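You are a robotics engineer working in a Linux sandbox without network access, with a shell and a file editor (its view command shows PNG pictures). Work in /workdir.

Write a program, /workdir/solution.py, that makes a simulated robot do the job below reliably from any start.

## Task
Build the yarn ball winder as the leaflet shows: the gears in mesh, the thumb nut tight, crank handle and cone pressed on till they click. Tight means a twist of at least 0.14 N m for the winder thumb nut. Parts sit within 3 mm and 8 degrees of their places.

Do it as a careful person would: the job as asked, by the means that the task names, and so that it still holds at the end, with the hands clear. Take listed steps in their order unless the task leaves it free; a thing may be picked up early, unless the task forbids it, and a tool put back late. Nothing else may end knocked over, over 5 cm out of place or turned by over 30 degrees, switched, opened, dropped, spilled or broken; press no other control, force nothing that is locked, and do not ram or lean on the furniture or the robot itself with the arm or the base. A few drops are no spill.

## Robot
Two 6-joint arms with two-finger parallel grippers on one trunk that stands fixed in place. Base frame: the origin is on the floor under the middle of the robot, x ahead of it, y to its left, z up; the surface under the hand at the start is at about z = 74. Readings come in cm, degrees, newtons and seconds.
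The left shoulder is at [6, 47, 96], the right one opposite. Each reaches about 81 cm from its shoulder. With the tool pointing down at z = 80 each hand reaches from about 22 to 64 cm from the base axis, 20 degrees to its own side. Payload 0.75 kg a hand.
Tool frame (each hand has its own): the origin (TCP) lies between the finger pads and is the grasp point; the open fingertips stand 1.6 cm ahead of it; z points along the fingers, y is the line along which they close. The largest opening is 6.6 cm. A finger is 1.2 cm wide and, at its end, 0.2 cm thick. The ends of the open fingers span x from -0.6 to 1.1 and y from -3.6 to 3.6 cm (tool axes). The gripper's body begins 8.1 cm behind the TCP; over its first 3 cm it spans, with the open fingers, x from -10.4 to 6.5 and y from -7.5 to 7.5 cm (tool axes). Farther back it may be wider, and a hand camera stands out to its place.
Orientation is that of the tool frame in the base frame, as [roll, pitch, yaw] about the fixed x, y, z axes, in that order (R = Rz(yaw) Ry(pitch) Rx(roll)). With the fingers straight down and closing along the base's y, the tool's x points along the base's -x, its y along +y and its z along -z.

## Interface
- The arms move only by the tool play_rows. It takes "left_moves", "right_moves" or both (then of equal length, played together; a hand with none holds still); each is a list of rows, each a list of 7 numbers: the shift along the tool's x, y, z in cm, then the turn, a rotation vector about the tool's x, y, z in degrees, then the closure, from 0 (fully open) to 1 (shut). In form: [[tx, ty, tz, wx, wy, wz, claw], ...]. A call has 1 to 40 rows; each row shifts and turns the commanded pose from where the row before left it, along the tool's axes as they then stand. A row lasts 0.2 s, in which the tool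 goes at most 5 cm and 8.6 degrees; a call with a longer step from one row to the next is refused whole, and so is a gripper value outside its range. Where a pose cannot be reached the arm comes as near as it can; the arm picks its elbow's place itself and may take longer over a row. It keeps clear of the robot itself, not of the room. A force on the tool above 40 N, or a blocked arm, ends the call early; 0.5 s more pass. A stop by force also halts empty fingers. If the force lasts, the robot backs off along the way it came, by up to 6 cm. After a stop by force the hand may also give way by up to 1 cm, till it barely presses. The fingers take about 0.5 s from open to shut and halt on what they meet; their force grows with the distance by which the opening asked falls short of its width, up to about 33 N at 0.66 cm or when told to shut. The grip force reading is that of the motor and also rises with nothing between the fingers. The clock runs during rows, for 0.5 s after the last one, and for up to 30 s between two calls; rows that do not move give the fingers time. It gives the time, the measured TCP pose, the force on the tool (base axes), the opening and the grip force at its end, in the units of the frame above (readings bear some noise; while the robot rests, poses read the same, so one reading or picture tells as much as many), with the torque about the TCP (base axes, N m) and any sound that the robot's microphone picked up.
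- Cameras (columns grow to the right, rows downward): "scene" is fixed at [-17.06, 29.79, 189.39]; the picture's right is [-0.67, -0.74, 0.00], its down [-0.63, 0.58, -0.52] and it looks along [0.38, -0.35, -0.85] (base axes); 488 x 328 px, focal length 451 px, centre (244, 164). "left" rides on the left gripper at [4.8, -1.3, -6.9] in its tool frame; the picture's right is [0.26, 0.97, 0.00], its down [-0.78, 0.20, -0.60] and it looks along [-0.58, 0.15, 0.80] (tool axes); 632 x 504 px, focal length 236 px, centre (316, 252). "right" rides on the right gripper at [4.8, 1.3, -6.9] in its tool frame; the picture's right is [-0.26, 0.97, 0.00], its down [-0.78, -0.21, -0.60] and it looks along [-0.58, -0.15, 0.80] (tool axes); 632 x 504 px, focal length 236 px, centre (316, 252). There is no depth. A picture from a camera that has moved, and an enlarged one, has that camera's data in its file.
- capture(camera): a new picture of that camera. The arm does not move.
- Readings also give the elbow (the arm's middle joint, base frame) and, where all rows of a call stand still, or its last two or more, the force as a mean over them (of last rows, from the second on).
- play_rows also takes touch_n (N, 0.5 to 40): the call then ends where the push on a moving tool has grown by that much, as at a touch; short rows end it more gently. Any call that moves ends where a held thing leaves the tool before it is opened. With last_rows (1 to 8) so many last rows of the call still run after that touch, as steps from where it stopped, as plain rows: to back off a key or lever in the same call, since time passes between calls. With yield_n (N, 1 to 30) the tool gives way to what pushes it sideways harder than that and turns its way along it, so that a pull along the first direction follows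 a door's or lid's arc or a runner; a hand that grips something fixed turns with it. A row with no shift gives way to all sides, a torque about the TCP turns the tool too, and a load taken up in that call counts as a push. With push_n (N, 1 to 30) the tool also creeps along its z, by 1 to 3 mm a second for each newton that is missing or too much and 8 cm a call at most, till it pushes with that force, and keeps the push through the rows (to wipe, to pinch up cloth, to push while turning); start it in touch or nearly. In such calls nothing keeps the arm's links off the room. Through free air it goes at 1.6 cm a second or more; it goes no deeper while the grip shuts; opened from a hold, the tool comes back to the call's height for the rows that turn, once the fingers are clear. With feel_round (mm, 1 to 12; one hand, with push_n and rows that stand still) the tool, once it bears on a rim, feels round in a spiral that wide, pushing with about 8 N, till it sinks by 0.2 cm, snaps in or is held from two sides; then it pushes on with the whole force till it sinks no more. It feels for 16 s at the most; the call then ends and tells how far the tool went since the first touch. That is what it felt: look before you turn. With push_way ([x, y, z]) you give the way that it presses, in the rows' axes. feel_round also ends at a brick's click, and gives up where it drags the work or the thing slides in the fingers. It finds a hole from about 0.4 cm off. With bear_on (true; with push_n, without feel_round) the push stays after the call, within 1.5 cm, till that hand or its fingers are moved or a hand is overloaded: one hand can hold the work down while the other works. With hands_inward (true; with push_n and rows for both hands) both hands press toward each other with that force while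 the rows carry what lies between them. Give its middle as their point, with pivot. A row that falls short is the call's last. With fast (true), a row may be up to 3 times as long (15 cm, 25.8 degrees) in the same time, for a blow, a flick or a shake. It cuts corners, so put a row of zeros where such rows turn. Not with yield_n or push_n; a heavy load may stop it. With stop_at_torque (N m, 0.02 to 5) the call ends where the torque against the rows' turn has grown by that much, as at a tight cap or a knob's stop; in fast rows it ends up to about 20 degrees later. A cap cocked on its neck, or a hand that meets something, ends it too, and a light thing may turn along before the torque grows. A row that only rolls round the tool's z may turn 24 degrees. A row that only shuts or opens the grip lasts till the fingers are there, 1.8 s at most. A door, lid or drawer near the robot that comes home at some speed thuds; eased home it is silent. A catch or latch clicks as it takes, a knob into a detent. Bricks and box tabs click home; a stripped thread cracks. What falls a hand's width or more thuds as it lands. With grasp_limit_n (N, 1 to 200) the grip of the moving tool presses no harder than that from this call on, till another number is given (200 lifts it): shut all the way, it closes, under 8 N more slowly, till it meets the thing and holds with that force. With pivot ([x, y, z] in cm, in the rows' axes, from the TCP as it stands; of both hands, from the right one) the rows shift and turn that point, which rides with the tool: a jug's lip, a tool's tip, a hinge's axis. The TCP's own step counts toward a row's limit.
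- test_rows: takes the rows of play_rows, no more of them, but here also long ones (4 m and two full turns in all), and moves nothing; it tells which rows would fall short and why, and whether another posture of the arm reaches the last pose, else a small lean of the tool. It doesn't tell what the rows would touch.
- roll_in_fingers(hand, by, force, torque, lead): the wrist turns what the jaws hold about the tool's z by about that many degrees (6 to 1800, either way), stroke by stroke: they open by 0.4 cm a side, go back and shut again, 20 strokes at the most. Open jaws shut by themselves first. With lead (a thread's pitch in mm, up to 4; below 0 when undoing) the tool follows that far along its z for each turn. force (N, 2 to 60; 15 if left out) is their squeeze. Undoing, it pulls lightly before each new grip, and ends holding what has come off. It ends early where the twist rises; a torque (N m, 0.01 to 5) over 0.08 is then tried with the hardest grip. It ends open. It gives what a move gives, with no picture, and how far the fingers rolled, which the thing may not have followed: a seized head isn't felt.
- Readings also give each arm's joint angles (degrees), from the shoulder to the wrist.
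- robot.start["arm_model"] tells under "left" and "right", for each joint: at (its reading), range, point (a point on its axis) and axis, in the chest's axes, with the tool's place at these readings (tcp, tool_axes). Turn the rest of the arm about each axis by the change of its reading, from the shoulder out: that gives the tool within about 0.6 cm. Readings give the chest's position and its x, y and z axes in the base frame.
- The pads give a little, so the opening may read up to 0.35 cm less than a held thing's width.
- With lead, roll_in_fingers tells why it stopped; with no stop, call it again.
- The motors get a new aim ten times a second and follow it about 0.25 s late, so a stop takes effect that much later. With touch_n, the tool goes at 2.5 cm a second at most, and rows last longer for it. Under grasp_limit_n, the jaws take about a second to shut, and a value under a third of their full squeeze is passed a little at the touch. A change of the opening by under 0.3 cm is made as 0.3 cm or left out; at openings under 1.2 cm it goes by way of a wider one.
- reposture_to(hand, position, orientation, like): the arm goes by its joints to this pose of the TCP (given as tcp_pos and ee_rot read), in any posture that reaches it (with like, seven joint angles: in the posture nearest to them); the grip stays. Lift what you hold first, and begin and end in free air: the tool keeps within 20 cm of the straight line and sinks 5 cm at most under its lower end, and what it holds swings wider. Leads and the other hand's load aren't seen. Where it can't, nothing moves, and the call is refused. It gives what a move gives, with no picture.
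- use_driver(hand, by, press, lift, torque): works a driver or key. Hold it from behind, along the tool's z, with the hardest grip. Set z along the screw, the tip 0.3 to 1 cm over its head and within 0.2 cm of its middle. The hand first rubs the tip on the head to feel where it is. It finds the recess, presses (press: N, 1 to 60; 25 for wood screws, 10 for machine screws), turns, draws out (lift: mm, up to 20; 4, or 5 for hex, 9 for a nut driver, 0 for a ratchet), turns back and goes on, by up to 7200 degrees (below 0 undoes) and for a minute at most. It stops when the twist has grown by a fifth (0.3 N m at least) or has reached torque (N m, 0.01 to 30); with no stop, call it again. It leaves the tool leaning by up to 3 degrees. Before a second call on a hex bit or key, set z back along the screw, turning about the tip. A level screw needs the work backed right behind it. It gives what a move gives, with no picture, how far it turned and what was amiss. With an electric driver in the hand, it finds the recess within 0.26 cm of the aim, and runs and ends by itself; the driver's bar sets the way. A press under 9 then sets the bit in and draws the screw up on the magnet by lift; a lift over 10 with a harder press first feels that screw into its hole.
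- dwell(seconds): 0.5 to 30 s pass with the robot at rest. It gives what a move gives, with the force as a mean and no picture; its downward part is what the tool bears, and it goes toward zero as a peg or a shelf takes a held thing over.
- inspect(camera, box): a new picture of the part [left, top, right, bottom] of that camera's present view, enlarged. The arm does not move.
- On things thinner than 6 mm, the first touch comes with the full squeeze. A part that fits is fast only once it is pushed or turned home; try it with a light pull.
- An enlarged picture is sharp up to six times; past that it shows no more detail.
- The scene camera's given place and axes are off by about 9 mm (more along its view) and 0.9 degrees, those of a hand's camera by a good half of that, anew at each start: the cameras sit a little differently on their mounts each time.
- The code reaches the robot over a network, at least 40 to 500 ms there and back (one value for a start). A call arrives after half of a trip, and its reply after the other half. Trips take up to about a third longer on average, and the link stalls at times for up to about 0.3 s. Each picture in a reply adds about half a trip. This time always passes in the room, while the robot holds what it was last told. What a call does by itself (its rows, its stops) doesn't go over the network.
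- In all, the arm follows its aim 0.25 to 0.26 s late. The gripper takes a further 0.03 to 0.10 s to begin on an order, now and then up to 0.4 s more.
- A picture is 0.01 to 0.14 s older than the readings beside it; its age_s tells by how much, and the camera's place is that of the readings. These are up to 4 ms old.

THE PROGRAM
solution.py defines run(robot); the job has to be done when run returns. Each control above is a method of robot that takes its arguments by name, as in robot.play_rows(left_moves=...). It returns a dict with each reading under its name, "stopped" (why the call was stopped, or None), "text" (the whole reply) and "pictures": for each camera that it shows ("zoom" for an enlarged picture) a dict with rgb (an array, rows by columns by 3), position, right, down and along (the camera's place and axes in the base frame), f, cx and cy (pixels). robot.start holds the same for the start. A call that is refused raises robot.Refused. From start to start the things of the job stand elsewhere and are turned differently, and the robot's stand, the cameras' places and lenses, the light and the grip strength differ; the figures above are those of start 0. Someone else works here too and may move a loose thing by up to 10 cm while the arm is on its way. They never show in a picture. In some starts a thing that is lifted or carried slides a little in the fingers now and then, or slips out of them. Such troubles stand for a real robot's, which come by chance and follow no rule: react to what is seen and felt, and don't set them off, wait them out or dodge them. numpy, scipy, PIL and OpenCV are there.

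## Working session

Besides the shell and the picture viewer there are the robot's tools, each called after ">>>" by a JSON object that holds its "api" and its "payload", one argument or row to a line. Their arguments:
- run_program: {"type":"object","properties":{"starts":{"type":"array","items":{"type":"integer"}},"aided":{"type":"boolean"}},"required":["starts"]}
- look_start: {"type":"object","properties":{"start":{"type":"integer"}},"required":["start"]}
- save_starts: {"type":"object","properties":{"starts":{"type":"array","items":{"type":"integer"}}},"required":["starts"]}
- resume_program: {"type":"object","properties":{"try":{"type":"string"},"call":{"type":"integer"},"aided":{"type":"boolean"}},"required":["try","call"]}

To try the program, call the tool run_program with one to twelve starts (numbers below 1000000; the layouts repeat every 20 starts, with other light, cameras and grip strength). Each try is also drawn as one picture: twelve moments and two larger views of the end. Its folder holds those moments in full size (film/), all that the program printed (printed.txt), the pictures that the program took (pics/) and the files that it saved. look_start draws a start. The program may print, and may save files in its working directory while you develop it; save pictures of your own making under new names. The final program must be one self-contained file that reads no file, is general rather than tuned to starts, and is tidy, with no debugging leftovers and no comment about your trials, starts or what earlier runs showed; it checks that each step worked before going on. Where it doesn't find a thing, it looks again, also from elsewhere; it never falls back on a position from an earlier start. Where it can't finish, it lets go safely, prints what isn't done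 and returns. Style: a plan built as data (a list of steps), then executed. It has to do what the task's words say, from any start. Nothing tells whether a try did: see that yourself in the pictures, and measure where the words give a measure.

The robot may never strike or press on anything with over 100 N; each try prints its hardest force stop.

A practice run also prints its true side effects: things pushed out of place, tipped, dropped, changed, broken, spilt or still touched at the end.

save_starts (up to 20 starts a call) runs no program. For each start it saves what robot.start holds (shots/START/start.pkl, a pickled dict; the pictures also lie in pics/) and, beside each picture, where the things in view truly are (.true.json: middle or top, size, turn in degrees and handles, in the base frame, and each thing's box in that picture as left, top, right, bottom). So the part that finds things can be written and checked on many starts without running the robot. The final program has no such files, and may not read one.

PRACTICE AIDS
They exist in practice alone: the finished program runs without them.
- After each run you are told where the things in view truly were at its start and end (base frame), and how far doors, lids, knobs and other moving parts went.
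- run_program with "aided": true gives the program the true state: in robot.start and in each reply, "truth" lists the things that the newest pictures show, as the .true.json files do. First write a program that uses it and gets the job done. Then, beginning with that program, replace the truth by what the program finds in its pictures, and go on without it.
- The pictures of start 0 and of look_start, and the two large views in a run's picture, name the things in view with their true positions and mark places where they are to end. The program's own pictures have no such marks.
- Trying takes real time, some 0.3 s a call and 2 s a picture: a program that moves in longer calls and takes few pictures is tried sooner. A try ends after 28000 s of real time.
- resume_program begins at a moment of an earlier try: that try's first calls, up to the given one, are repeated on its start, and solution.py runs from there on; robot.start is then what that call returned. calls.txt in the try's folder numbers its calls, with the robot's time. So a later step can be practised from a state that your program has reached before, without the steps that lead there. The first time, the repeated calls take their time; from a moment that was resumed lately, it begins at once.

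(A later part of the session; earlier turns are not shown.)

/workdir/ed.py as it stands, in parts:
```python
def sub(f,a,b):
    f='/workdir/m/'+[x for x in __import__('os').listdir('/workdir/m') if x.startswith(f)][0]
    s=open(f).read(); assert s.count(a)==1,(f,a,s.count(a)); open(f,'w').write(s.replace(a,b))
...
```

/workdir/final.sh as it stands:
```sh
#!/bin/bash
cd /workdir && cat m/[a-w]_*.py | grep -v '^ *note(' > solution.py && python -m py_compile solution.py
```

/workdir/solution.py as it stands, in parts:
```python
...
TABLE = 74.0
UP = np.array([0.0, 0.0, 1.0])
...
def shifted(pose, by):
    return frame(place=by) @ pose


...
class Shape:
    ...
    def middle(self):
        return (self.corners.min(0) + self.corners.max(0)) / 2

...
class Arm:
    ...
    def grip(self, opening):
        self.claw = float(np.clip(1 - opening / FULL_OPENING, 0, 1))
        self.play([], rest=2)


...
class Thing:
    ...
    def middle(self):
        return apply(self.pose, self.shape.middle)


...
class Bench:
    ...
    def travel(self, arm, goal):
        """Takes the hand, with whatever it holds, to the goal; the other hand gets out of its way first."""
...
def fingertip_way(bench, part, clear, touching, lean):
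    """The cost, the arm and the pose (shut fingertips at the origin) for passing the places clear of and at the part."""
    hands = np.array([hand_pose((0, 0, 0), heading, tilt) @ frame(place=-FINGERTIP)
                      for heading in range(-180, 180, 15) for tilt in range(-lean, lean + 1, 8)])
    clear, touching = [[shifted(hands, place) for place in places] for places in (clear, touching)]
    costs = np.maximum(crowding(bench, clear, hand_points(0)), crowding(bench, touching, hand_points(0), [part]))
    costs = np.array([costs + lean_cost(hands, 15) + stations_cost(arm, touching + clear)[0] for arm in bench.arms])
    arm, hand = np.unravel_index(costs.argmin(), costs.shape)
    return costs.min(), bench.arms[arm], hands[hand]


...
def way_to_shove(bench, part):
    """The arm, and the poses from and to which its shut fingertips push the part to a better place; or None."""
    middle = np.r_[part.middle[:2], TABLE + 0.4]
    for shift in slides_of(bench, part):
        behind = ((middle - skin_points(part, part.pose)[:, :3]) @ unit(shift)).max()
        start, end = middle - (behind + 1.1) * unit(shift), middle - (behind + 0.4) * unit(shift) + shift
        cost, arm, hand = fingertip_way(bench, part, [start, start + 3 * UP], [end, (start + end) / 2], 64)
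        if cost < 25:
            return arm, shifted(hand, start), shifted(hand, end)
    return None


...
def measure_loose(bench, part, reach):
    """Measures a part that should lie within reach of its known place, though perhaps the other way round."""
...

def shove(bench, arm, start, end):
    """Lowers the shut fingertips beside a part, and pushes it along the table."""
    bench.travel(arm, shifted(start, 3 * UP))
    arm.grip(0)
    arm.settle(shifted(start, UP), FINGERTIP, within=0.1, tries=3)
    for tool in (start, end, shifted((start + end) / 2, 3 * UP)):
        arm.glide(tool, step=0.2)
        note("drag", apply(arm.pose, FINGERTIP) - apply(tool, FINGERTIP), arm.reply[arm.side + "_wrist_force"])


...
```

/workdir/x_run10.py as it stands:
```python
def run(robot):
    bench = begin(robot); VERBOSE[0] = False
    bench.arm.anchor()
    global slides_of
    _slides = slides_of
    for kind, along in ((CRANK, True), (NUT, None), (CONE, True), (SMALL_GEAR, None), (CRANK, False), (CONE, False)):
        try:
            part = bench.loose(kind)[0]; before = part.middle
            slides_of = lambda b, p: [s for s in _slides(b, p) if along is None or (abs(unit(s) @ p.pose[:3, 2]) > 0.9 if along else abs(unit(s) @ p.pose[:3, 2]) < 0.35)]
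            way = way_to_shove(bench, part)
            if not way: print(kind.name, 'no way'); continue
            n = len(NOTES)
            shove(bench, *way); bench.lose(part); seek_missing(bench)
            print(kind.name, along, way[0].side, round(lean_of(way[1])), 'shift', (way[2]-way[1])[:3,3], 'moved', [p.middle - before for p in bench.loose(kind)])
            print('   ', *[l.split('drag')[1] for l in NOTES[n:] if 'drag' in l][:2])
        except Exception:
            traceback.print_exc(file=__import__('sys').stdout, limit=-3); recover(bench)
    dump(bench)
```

View /workdir/v/m.png

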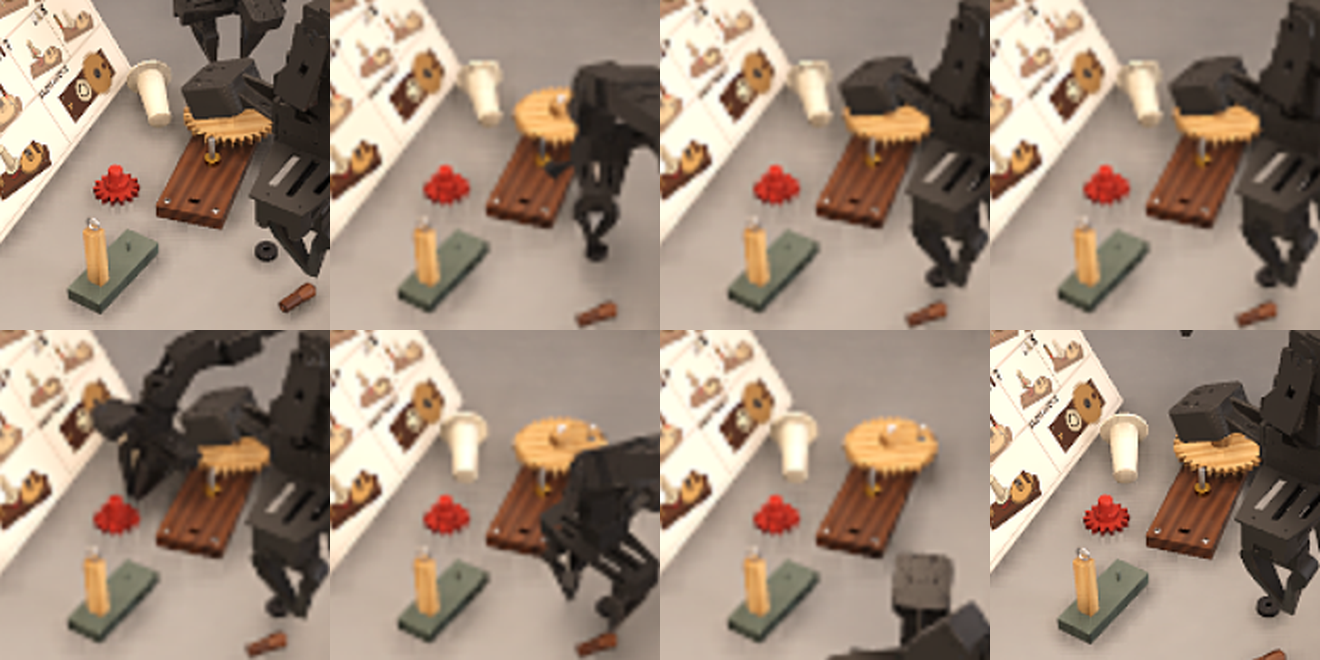

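```bash
cd /workdir && cat ed.py && python - <<'E'
from ed import *
sub('j_', '''def shove(bench, arm, start, end):
    """Lowers the shut fingertips beside a part, and pushes it along the table."""
    bench.travel(arm, shifted(start, 3 * UP))
    arm.grip(0)
''', '''def shove(bench, part, arm, start, end):
    """Makes sure that the part is still there, lowers the shut fingertips beside it, and pushes it along the table."""
    bench.travel(arm, shifted(start, 6 * UP))
    measure_loose(bench, part, 0.6)
    arm.grip(0)
''')
sub('j_', "shove(bench, *way)", "shove(bench, part, *way)")
sub('i_', "middle = np.r_[part.middle[:2], TABLE + 0.4]", "middle = np.r_[part.middle[:2], TABLE + 0.6]")
sub('i_', "[start, start + 3 * UP], [end, (start + end) / 2], 64)", "start + np.outer((0, 3, 6), UP), [end, (start + end) / 2], 64)")
sub('i_', '''    """The cost, the arm and the pose (shut fingertips at the origin) for passing the places clear of and at the part."""''',
'''    """The cost, arm and pose (shut fingertips at the origin) for visiting places clear of the part, and touching it."""''')
E
sed -i 's/shove(bench, \*way)/shove(bench, part, *way)/; s/traceback.print_exc(file=__import__(.sys.).stdout, limit=-3); recover(bench)/print(traceback.format_exc()[-160:]); recover(bench); seek_missing(bench)/; s/((CRANK, True), (NUT, None), (CONE, True), (SMALL_GEAR, None), (CRANK, False), (CONE, False))/((CRANK, True), (NUT, None), (CONE, True), (SMALL_GEAR, None), (CONE, True), (CONE, False))/' x_run10.py; cat x_run10.py; ./final.sh; awk 'length>120 {print FILENAME": "FNR": "$0}' solution.py; python t80.py; ./build.sh x_dev.py x_state.py x_run10.py
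```

```text
def sub(f,a,b):
    f='/workdir/m/'+[x for x in __import__('os').listdir('/workdir/m') if x.startswith(f)][0]
    s=open(f).read(); assert s.count(a)==1,(f,a,s.count(a)); open(f,'w').write(s.replace(a,b))
def between(f,a,b,new):
    f='/workdir/m/'+[x for x in __import__('os').listdir('/workdir/m') if x.startswith(f)][0]
    s=open(f).read(); i=s.index(a); j=s.index(b,i) if b else len(s); open(f,'w').write(s[:i]+new+s[j:])

def run(robot):
    bench = begin(robot); VERBOSE[0] = False
    bench.arm.anchor()
    global slides_of
    _slides = slides_of
    for kind, along in ((CRANK, True), (NUT, None), (CONE, True), (SMALL_GEAR, None), (CONE, True), (CONE, False)):
        try:
            part = bench.loose(kind)[0]; before = part.middle
            slides_of = lambda b, p: [s for s in _slides(b, p) if along is None or (abs(unit(s) @ p.pose[:3, 2]) > 0.9 if along else abs(unit(s) @ p.pose[:3, 2]) < 0.35)]
            way = way_to_shove(bench, part)
            if not way: print(kind.name, 'no way'); continue
            n = len(NOTES)
            shove(bench, part, *way); bench.lose(part); seek_missing(bench)
            print(kind.name, along, way[0].side, round(lean_of(way[1])), 'shift', (way[2]-way[1])[:3,3], 'moved', [p.middle - before for p in bench.loose(kind)])
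            print('   ', *[l.split('drag')[1] for l in NOTES[n:] if 'drag' in l][:2])
        except Exception:
            print(traceback.format_exc()[-160:]); recover(bench); seek_missing(bench)
    dump(bench)
unused run
any_turn {'bench'}
either_way {'bench'}
pin_outwards {'bench'}
undefined set()
```

>>> {"api": "resume_program", "payload": {
  "try": "034_start81",
  "call": 186
}}

```text
start 81: the program ran to its end; ended at 628 s after 71 calls; force stops 0; side effects: none; picture: runs/038_start81/film.png
truly, at the start (base frame, cm): brass spacer middle [42.6, 9.2, 74.5], turned -38.0 degrees; brass spacer middle [59.5, -14.1, 74.5], turned -99.0 degrees; large gear middle [55.4, -37.5, 75.7], turned -177.0 degrees; small gear middle [59.4, -2.3, 76.0], turned -80.0 degrees; yarn guide middle [54.7, 15.2, 80.0], turned -105.0 degrees; winder thumb nut middle [37.1, 3.8, 74.6], turned 152.0 degrees; crank handle middle [31.7, 10.2, 74.9], turned 133.0 degrees; winding cone middle [60.8, -20.8, 76.6], turned 33.0 degrees; parts holder middle [54.0, 12.3, 75.6], turned -105.0 degrees; safety pin box middle [52.5, 29.0, 74.8], turned -97.0 degrees; teal mailer right inner wall middle [42.8, 37.7, 74.1], turned to 0.0 degrees (shut 90.0, open 0.0); teal mailer right wall top middle [42.8, 41.4, 74.1], turned to 0.0 degrees (shut 90.0, open 0.0); leaflet middle [78.1, -9.2, 87.3], turned -93.0 degrees; teal mailer right front ear middle [33.1, 46.1, 74.1], turned to -0.0 degrees (shut 90.0, open 0.0); teal mailer right outer wall middle [42.8, 45.2, 74.1], turned to 0.0 degrees (shut 90.0, open 0.0)
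truly, at the end (base frame, cm): brass spacer middle [48.2, -9.5, 76.5], turned -67.0 degrees; large gear middle [48.2, -18.7, 78.7], turned -153.0 degrees; small gear middle [57.0, 1.3, 76.0], turned -72.0 degrees; yarn guide middle [54.7, 15.2, 80.0], turned -105.0 degrees; winder thumb nut middle [34.5, 7.9, 74.6], turned 156.0 degrees; crank handle middle [34.5, 14.2, 74.9], turned 127.0 degrees; winding cone middle [59.3, -21.4, 76.5], turned 133.0 degrees; teal mailer right front ear middle [33.1, 46.1, 74.1], turned to -0.0 degrees (shut 90.0, open 0.0); teal mailer right inner wall middle [42.8, 37.7, 74.1], turned to 0.0 degrees (shut 90.0, open 0.0); teal mailer right wall top middle [42.8, 41.4, 74.1], turned to 0.0 degrees (shut 90.0, open 0.0); teal mailer right outer wall middle [42.8, 45.2, 74.1], turned to 0.0 degrees (shut 90.0, open 0.0); leaflet middle [78.1, -9.2, 87.3], turned -93.0 degrees; parts holder middle [54.0, 12.3, 75.6], turned -105.0 degrees; safety pin box middle [52.5, 29.0, 74.8], turned -97.0 degrees; teal mailer front wall middle [33.0, 59.0, 74.1], turned to 0.0 degrees (shut 90.0, open 0.0); teal mailer middle [42.8, 59.0, 74.1], turned -90.0 degrees
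truly, parts that move: teal mailer right inner wall turns from 90 (shut) to 0 (open) degrees: 0 at the start, 0 to 0 on the way, 0 at the end; teal mailer right wall top turns from 90 (shut) to 0 (open) degrees: 0 at the start, 0 to 0 on the way, 0 at the end; teal mailer right front ear turns from 90 (shut) to 0 (open) degrees: -0 at the start, -0 to -0 on the way, -0 at the end; teal mailer right outer wall turns from 90 (shut) to 0 (open) degrees: 0 at the start, 0 to 0 on the way, 0 at the end; teal mailer front wall turns from 90 (shut) to 0 (open) degrees: 0 at the start, 0 to 0 on the way, 0 at the end; teal mailer right back ear turns from 90 (shut) to 0 (open) degrees: 0 at the start, 0 to 0 on the way, 0 at the end
crank handle True left 0 shift [2.85 4.94 0.  ] moved [array([ 2.82,  4.02, -0.  ])]
     [-0.15  0.22 -0.12] [-0.6  0.8  2.9]  [-0.72 -0.08 -0.59] [  5.5 -10.1  -4.6]
thumb nut None left 0 shift [-2.85  4.94  0.  ] moved [array([-2.58,  4.  , -0.  ])]
     [0.06 0.06 0.08] [-0.4 -0.2  3.2]  [-0.09 -0.14 -0.03] [  8.5 -12.3  -2.8]
^^
  File "solution.py", line 1881, in measure_loose
    raise Setback(f"the {part.name} is not where it was")
<run_path>.Setback: the cone is not where it was

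small gear None right 32 shift [-2.85  4.94  0.  ] moved [array([-2.42,  3.52,  0.  ])]
     [ 0.15 -0.16  0.18] [-8.  -5.3  3.7]  [ 0.27 -0.43 -0.1 ] [-17.  -14.1   4.9]
cone True right 8 shift [ 2.85 -4.94  0.  ] moved [array([ 2.18, -4.7 ,  0.  ])]
     [0.04 0.05 0.02] [2.1 1.7 4. ]  [-0.26  0.27 -0.46] [14.4  7.3 -4.4]
cone no way
```

```bash
cd /workdir && ./final.sh && cat m/a_*.py m/e_*.py m/h_*.py
```

```text
"""Builds the yarn ball winder.

Both hand cameras survey the table. Every thing is found by its colour and then measured by
laying a model of its edges over the picture. The fixed base of the winder doubles as the
target on which the arms and their cameras are calibrated. PLAN, at the end, lists the steps.

Lengths are in cm, angles in radians, poses are 4 x 4 matrices in the robot's base frame.
"""
from collections import namedtuple
from functools import cache
from itertools import product

import cv2
import numpy as np
from scipy.spatial import ConvexHull
from scipy.spatial.transform import Rotation

DEG = np.pi / 180
TABLE = 74.0
UP = np.array([0.0, 0.0, 1.0])


class Setback(Exception):
    """An attempt did not work out; the step may be tried again."""


# ---------------------------------------------------------------- geometry

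def rot_x(a):
    c, s = np.cos(a), np.sin(a)
    return np.array([[1, 0, 0], [0, c, -s], [0, s, c]])


def rot_y(a):
    c, s = np.cos(a), np.sin(a)
    return np.array([[c, 0, s], [0, 1, 0], [-s, 0, c]])


def rot_z(a):
    c, s = np.cos(a), np.sin(a)
    return np.array([[c, -s, 0], [s, c, 0], [0, 0, 1]])


def turn_matrix(vector):
    return cv2.Rodrigues(np.array(vector, float))[0]


def turn_vector(matrix):
    return Rotation.from_matrix(matrix).as_rotvec()


def frame(turn=np.eye(3), place=(0, 0, 0)):
    pose = np.eye(4)
    pose[:3, :3], pose[:3, 3] = turn, place
    return pose


def invert(pose):
    return frame(pose[:3, :3].T, -pose[:3, :3].T @ pose[:3, 3])


def apply(pose, points):
    return np.asarray(points, float) @ pose[:3, :3].T + pose[:3, 3]


def shifted(pose, by):
    return frame(place=by) @ pose


def backed(tool, by):
    """The tool pose drawn back along its fingers."""
    return tool @ frame(place=(0, 0, -by))


def twist(step, centre):
    """The motion that turns by step[3:] about centre and then shifts by step[:3]."""
    turn = turn_matrix(step[3:])
    return frame(turn, centre - turn @ centre + step[:3])


def difference(goal, start, centre):
    """The twist about centre that takes start to goal."""
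    motion = goal @ invert(start)
    return np.r_[apply(motion, centre) - centre, turn_vector(motion[:3, :3])]


def unit(vectors):
    return vectors / np.maximum(np.linalg.norm(vectors, axis=-1, keepdims=True), 1e-12)


def tilt_of(pose):
    return np.arccos(np.clip(pose[2, 2], -1, 1))


def heading_of(pose):
    return np.arctan2(pose[1, 0], pose[0, 0])


def around(count):
    return np.arange(count) * 2 * np.pi / count


def circle(radius, z, count, at=(0, 0)):
    a = around(count)
    return np.c_[at[0] + radius * np.cos(a), at[1] + radius * np.sin(a), np.full(count, z)]


def spread(shift, turn, axes=np.eye(3)):
    """Weight matrix of a pose that is known to these deviations (cm, degrees) along the axes."""
    deviations = np.r_[np.broadcast_to(shift, 3), np.broadcast_to(turn, 3) * DEG]
    both = np.kron(np.eye(2), axes)
    return both @ np.diag(deviations ** -2.0) @ both.T


def hand_pose(place, heading, tilt):
    """Fingers down, leaning by tilt towards heading (both in degrees), camera on the near side."""
    return frame(rot_z(heading * DEG) @ rot_y(np.pi - tilt * DEG), place)


# ---------------------------------------------------------------- the things of the job

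# colour: ranges of log(red / green), log(green / blue) and log(green), each relative to the table.
# size: radius of the patch of colour that gives it away. rests: how it may lie on a flat top, the likeliest first.
# spins: the turns about its own axis that are worth trying. twins: how many such turns look much alike.
# grips: where the fingers may take it.
Kind = namedtuple("Kind", "name shape colour size rests spins twins grips", defaults=([0], 1, ()))

# height: where on the axis. width: the thing's width there. floor: the fingertips stay above this
# height of the upright thing. sides: from how many sides it can be taken. leans: of the fingers to its axis.
# skews: of the fingers to a lying rod. spare: the further opening that this needs.
# depth: how far the fingertips reach past the axis at most. cost: how much the grip is to be avoided.
Grip = namedtuple("Grip", "height width floor sides leans skews spare depth cost", defaults=((0,), 0, 1.6, 0))

BROWN = ((0.28, 1.0), (0.03, 0.8), (-3, 0.0))
TAN = ((0.1, 0.55), (0.25, 1.1), (-1, 1))
BRASS = ((-0.12, 0.6), (0.22, 3), (-1.2, 2))
RED = ((0.75, 3), (-0.4, 0.55), (-3, 0.3))
BLACK = ((-0.25, 0.25), (-0.3, 0.3), (-4, -0.25))
CREAM = ((-0.2, 0.14), (-0.17, 0.35), (0.15, 2))
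GREEN = ((-0.4, -0.07), (-0.08, 0.28), (-1.6, 0.1))

UPRIGHT = [frame()]
STEEP = (0, 8, 16, 24, 32, 40, 46, 52)
ANY_LEAN = STEEP + (58, 66, 74, 82, 90, 98, 106, 114, 122, 130, 138)
FROM_BELOW = tuple(180 - lean for lean in STEEP)


def lying(tilt, height, roll=0):
    return frame(rot_y(tilt * DEG) @ rot_z(roll * DEG), (0, 0, height))


GUIDE_IN_HOLDER = frame(place=(-3, 0, 1.8))
BASE = Kind("base", base_shape(), BROWN, 7, UPRIGHT, around(90)[:45], 2)
LEAFLET = Kind("leaflet", leaflet_shape(), CREAM, 12, UPRIGHT, np.arange(-115, -64, 3) * DEG)
FULL_HOLDER = Kind("holder", holder_shape().add(guide_shape(), GUIDE_IN_HOLDER), GREEN, 3.2, UPRIGHT, around(60))
HOLDER = Kind("holder", holder_shape(), GREEN, 3.2, UPRIGHT, around(60))
SPACER = Kind("spacer", spacer_shape(), BRASS, 1.1, [frame(), lying(90, 1.1)], grips=[Grip(1.0, 2.2, 0, 24, ANY_LEAN)])
NUT = Kind("thumb nut", nut_shape(), BLACK, 1.4, [frame(), lying(90, 1.42), lying(180, 1.3)], around(96)[:4],
           grips=[Grip(1.2, 2.8, 0.1, 24, ANY_LEAN), Grip(0.36, 2.8, -9, 24, FROM_BELOW, cost=1)])
SMALL_GEAR = Kind("small gear", small_gear_shape(), RED, 2.8, UPRIGHT, around(70)[:5],
                  grips=[Grip(2.15, 3.2, 1.0, 28, STEEP)])
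LARGE_GEAR = Kind("large gear", large_gear_shape(), TAN, 6.3, UPRIGHT, around(128)[:4], 32,
                  grips=[Grip(2.4, 3.0, 1.05, 32, STEEP)])
CRANK = Kind("crank handle", crank_shape(), BROWN, 1.4, [lying(87.3, 0.79), frame()],
             grips=[Grip(3.75, 1.92, 0, 48, ANY_LEAN), Grip(1.3, 1.58, 0, 24, ANY_LEAN, depth=0.6, cost=3),
                    Grip(2.45, 4.9, -9, 2, ANY_LEAN, skews=(90,), cost=4),
                    Grip(3.3, 1.8, 0, 2, ANY_LEAN, skews=(-48, -36, -24, 24, 36, 48), spare=2.2, cost=8)])
CONE = Kind("cone", cone_shape(), CREAM, 3.2, [lying(102, 3.42), frame()], grips=[Grip(6.2, 3.42, 0, 36, ANY_LEAN)])
GUIDE = Kind("yarn guide", guide_shape(), TAN, 1.8,
             [lying(90, 0.8 + 0.2 * (n % 2), 90 * n) for n in range(4)] + [lying(0, 1.6)], around(12)[:6],
             grips=[Grip(3.4, 1.9, 0, 4, ANY_LEAN), Grip(4.8, 1.9, 0, 4, ANY_LEAN, cost=0.5),
                    Grip(6.3, 1.9, 0, 4, ANY_LEAN, cost=1), Grip(6.3, 1.9, 0, 4, ANY_LEAN, depth=0.5, cost=2)])
TOOTHED = (NUT, SMALL_GEAR, LARGE_GEAR)


class Thing:
    """A thing and where it is: on its own, or carried by an arm or by another thing.

    seat is set while a part is brought to its place on the winder, fitted once it is home there.
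    halts counts how often it has been set down, misses how often it has failed to go in since then.
    tried holds the tool poses in which a hand has set out to take it without getting it.
    """

    def __init__(self, kind, pose):
        self.kind, self.shape, self.name = kind, kind.shape, kind.name
        self.seat, self.fitted, self.halts, self.misses, self.tried = None, False, 0, 0, []
        self.put(pose)

    def put(self, pose, carrier=None):
        self.carrier = carrier
        self.local = pose if carrier is None else invert(carrier.pose) @ pose

    @property
    def pose(self):
        return self.local if self.carrier is None else self.carrier.pose @ self.local

    @property
    def middle(self):
        return apply(self.pose, self.shape.middle)


def resting(kind, rest, place, heading=0.0):
    """The pose in which the thing rests with its middle over place."""
    pose = frame(rot_z(heading)) @ rest
    return shifted(pose, place - apply(pose, kind.shape.middle) * [1, 1, 0])


def attitudes(kind, rest):
    """The poses in this rest that are worth trying."""
    return [frame(rot_z(heading)) @ rest for heading in (kind.spins if abs(rest[2, 2]) > 0.99 else around(48))]


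def slants(kind):
    """Poses at a slant that are worth trying, as when the thing has fallen against another."""
    step, most = (6, 43) if kind is LARGE_GEAR else (12, 61) if kind is SMALL_GEAR else (15, 166)
    poses = [frame(rot_z(heading) @ rot_y(tilt * DEG) @ rot_z(spin - heading * (kind in TOOTHED)))
             for tilt in range(step, most, step) for heading in around(int(360 / step * np.sin(tilt * DEG)) + 1)
             for spin in (kind.spins if kind is not NUT else [0])]
    return [shifted(pose, -apply(pose, kind.shape.corners)[:, 2].min() * UP) for pose in poses]


def end_for_end(kind, pose):
    return pose @ twist(np.r_[0, 0, 0, 0, np.pi, 0], kind.shape.middle)


def levelled(kind, pose):
    """The same pose of a smooth round thing, but rolled so that its y axis is level. A spacer has no wrong end."""
    if kind is SPACER and pose[2, 2] < -0.7:
        pose = end_for_end(kind, pose)
    if kind not in (SPACER, CRANK, CONE) or tilt_of(pose) < 45 * DEG:
        return pose
    return frame(rot_z(np.arctan2(pose[1, 2], pose[0, 2])) @ rot_y(tilt_of(pose)), pose[:3, 3])


def rest_near(kind, pose, height=None):
    """The pose of resting, at that height if one is given, that is very near this pose; or None."""
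    middle = apply(pose, kind.shape.middle)
    for rest in kind.rests:
        spin = 0 if kind is GUIDE else np.arctan2(pose[2, 1], pose[2, 0]) - np.arctan2(rest[2, 1], rest[2, 0])
        up = pose[:3, :3] @ rot_z(spin) @ rest[2, :3]
        rise = 0 if height is None else height + apply(rest, kind.shape.middle)[2] - middle[2]
        if up[2] > np.cos(8 * DEG) and abs(rise) < 0.7:
            return twist(np.r_[rise * UP, np.cross(up, UP)], middle) @ pose
    return None


def settled(kind, pose):
    """The measured pose, put to rest on the table or on the base if it is very near that."""
    rests = [rest_near(kind, levelled(kind, pose), height) for height in (TABLE, TABLE + DECK)]
    return next((rest for rest in rests if rest is not None), levelled(kind, pose))


# ---------------------------------------------------------------- looking

OVERVIEWS = {"right": [((27, -36, 106), 15, 0), ((41, -38, 106), 15, 12), ((44, -18, 106), 15, 28),
                       ((38, -12, 104), 20, 8), ((26, -10, 106), 15, 0)],
             "left": [((27, 16, 106), -15, 0), ((41, 16, 106), -15, 14)]}
SECOND_VIEWS = {"right": [((30, -46, 101), 0, 0), ((48, -40, 101), 0, 20), ((48, -24, 101), 40, 25),
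                          ((34, -24, 101), -20, 0), ((42, -4, 101), 50, 25)],
                "left": [((46, 18, 101), -30, 28), ((40, 2, 101), -50, 25), ((28, 4, 101), -30, 0)]}
WANTED = ((LARGE_GEAR, 1), (HOLDER, 1), (GUIDE, 1), (SMALL_GEAR, 1), (CONE, 1), (SPACER, 2), (NUT, 1), (CRANK, 1))
CONVINCING, PLAUSIBLE, DOUBTFUL = 0.72, 0.6, 0.5


def enlarged(arm, box):
    return arm.robot.inspect(camera=arm.side, box=[int(edge) for edge in box])["pictures"]["zoom"]


def look(arm, points):
    """A view that is enlarged as far as it can be and still show the points."""
    size = arm.picture_size
    local = apply(invert(arm.pose @ arm.mount(arm.errors)), points)
    pixels = np.clip(local[:, :2] / np.maximum(local[:, 2:], 1) * arm.focal + size / 2, 0, size)
    span = size * np.clip(((np.ptp(pixels, axis=0) + 24) / size).max(), 0.25, 1)
    corner = np.clip((pixels.min(0) + pixels.max(0) - span) / 2, 0, size - span)
    return View(arm, enlarged(arm, np.r_[corner, corner + span].round()))


def surroundings(thing, margin):
    """The corners of a box that reaches margin beyond the thing, sideways."""
    corners = apply(thing.pose, thing.shape.corners)
    return np.concatenate([corners + [x, y, 0] for x in (-margin, margin) for y in (-margin, margin)])


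def overview(arm):
    """All that the camera sees beyond the fingers, put together from two enlarged halves."""
    width, height = arm.picture_size
    halves = [enlarged(arm, (left, 0, left + width / 2, height / 2)) for left in (0, width / 2)]
    left, right = [np.asarray(half["rgb"], float) for half in halves]
    right *= np.median((left[:, -1] + 1) / (right[:, 0] + 1), axis=0)
    return View(arm, {**halves[0], "rgb": np.hstack([left, right]).clip(0, 255).astype(np.uint8)})


def sweep(bench, stations, fingers=None):
    """Overviews from all the stations. If given, fingers collects close views of each hand's fingertips."""
    views = []
    for arm in bench.arms:
        for number, station in enumerate(stations[arm.side]):
            bench.travel(arm, hand_pose(*station))
            if arm.claw:
                arm.grip(FULL_OPENING)
            views.append(overview(arm))
            if fingers is not None and number < 3:
                fingers[arm].append(View(arm, enlarged(arm, np.r_[0.25 * arm.picture_size, 0.75 * arm.picture_size])))
    return views


def vantages(bench, arm, point, distance):
    """Reachable, clear hand poses from which the camera sees the point at that distance, past the fingers."""
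    mount = arm.mount(arm.errors)
    aim = apply(mount, unit(np.array([0, -0.45, 1])) * distance)
    poses = np.array([hand_pose(point, heading, tilt) @ frame(place=-aim)
                      for heading in range(-180, 180, 20) for tilt in (0, 12, 24, 36, 48, -12, -24, -36)])
    joints = joints_for(arm.shoulder, poses)
    poses = poses[(joint_room(joints) > 6 * DEG) & (wall_room(arm, joints) > 1)]
    return poses[bench.room(poses, hand_points(FULL_OPENING)) > 1] if len(poses) else poses


def varied(arm, poses, count):
    """That many of the poses, in postures as different as may be."""
    if not len(poses):
        return []
    joints, chosen = joints_for(arm.shoulder, poses) * [2, 2, 2, 1, 1, 0.5], []
    apart = np.linalg.norm(joints - np.median(joints, axis=0), axis=1) * -1
    while len(chosen) < min(count, len(poses)):
        chosen.append(apart.argmax())
        apart = np.linalg.norm(joints[:, None] - joints[chosen], axis=2).min(1)
    return sorted(poses[chosen], key=lambda pose: joints_for(arm.shoulder, pose)[5])


def calibrate_on(bench, marks, views, fingers, reaches):
    for reach in reaches:
        sightings = [sight_mark(view, mark, reach) for view in views for mark in marks]
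        calibrate(bench.arms, marks, fingers + [seen for seen in sightings if seen])
        for view in views:
            view.update()
    bench.home = bench.base.pose


def views_of(bench, arm, mark, count):
    """That many views of a landmark in different postures: from close by, or from further off if need be."""
    poses = []
    for distance in (25, 33, 41):
        poses += list(vantages(bench, arm, mark.middle, distance)) if len(poses) < 2 * count else []
    for pose in varied(arm, np.array(poses), count):
        bench.travel(arm, pose)
        yield look(arm, surroundings(mark, 1))


def find_things(bench, views, enough, disturbed=True):
    """Adds what is still missing and shows in the views with enough merit; returns whether all is there then."""
    for kind, count in WANTED:
        finds = candidates(bench, views, kind, disturbed)
        while len(bench.named(kind.name)) < count and (find := next(finds, None)):
            thing = Thing(kind, settled(kind, find.pose))
            known = any(near_twins(thing, other) for other in bench.things)
            printed = any(card.shape.distance(apply(invert(card.pose), thing.middle[None]))[0] < 0
                          for card in bench.named(LEAFLET.name))
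            if find.merit - 0.05 * bench.times_in_vain(thing) > enough and not known and not printed:
                note("found", thing, find.merit, thing.middle, tilt_of(thing.pose) / DEG)
                bench.things.append(thing)
    return all(len(bench.named(kind.name)) == count for kind, count in WANTED)


def candidates(bench, views, kind, disturbed):
    """What may be of the kind: first where and how it is to be expected, then however it may have fallen."""
    screens, families = bench.things, [attitudes(kind, rest) for rest in kind.rests]
    table, floor = ground(bench.edge), ground(bench.edge, screens)
    if kind is HOLDER:
        yield from detect(views, FULL_HOLDER, families, screens, table)
    for holder in bench.named(HOLDER.name) if kind is GUIDE else ():
        yield Find(holder.pose @ GUIDE_IN_HOLDER, 0.1 + merit_of(views, kind, holder.pose @ GUIDE_IN_HOLDER, screens))
    tops = [(apply(bench.base.pose, (x, 0, DECK)), 5) for x in (-9, 0, 9)]
    disguised = kind.colour == BASE.colour
    yield from detect(views, kind, families if disturbed else families[:1], screens, table, tops * disguised)
    tops += [(apply(gear.pose, (x, 0, 1)), 5) for gear in bench.named(LARGE_GEAR.name) for x in (-4, 4)]
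    yield from detect(views, kind, families, screens, floor, tops, 5)
    if kind.grips and disturbed:
        yield from detect(views, kind, [slants(kind)], screens, floor, tops * disguised, 2)
    for seat in {part.seat for part in bench.mirages if part.kind is kind and part.seat}:
        perches = [(seat_place(bench, seat) + height * UP, 1) for height in np.arange(seat.depth, -0.5, -1)]
        yield from detect(views, kind, [sum(families, slants(kind))], screens, floor, perches, 0)


def seek_missing(bench):
    """Seeks what is missing: first around the place where a part was lost, then all over the table."""
    arm, lost, views = bench.arm, bench.lost, []
    bench.floor, bench.lost = HIGH_FLOOR, None
    try:
        for pose in varied(arm, vantages(bench, arm, lost.middle, 30), 2) if lost else ():
            bench.travel(arm, pose)
            arm.grip(FULL_OPENING)
            views.append(look(arm, surroundings(lost, 11)))
        for stations in (OVERVIEWS, SECOND_VIEWS):
            if find_things(bench, views, CONVINCING):
                return
            views += sweep(bench, stations)
        if not find_things(bench, views, PLAUSIBLE):
            find_things(bench, views, DOUBTFUL)
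    finally:
        bench.floor = LOW_FLOOR


def survey(bench):
    """Finds the base, calibrates both arms on it and on the guide's holder, and finds all the parts."""
    right, left = bench.arms
    for arm in bench.arms:
        arm.anchor()
    del bench.things[1:]
    close_views = {arm: [] for arm in bench.arms}
    views = sweep(bench, OVERVIEWS, close_views)
    fingers = [sight_fingers(close_views.pop(arm)) for arm in bench.arms]
    pose = find_base(views)
    if pose is None:
        views += sweep(bench, SECOND_VIEWS)
        pose = find_base(views)
    if pose is None:
        raise Setback("the base is nowhere to be seen")
    bench.base = Thing(BASE, pose)
    calibrate_on(bench, [bench.base], views, fingers, (5, 1.5))
    bench.edge = table_edge(views, bench.things, bench.base.middle[0] - 7)
    leaflet = find_leaflet(max(views, key=lambda view: view.camera[0, 2]))
    bench.things += [bench.base] + ([] if leaflet is None else [Thing(LEAFLET, leaflet)])
    finds = detect(views, FULL_HOLDER, [attitudes(HOLDER, frame())], bench.things, ground(bench.edge))
    holders = [Thing(FULL_HOLDER, find.pose) for find in finds[:1]]
    for arm, mark, count in [(left, holder, 4) for holder in holders] + [(left, bench.base, 3), (right, bench.base, 6)]:
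        views += views_of(bench, arm, mark, count)
    calibrate_on(bench, [bench.base] + holders, views, fingers, (3, 1, 0.4))
    note("edge", float(bench.edge), len(holders))
    if not find_things(bench, views, PLAUSIBLE, disturbed=False):
        find_things(bench, views + sweep(bench, SECOND_VIEWS), PLAUSIBLE)
    bench.floor = LOW_FLOOR
```

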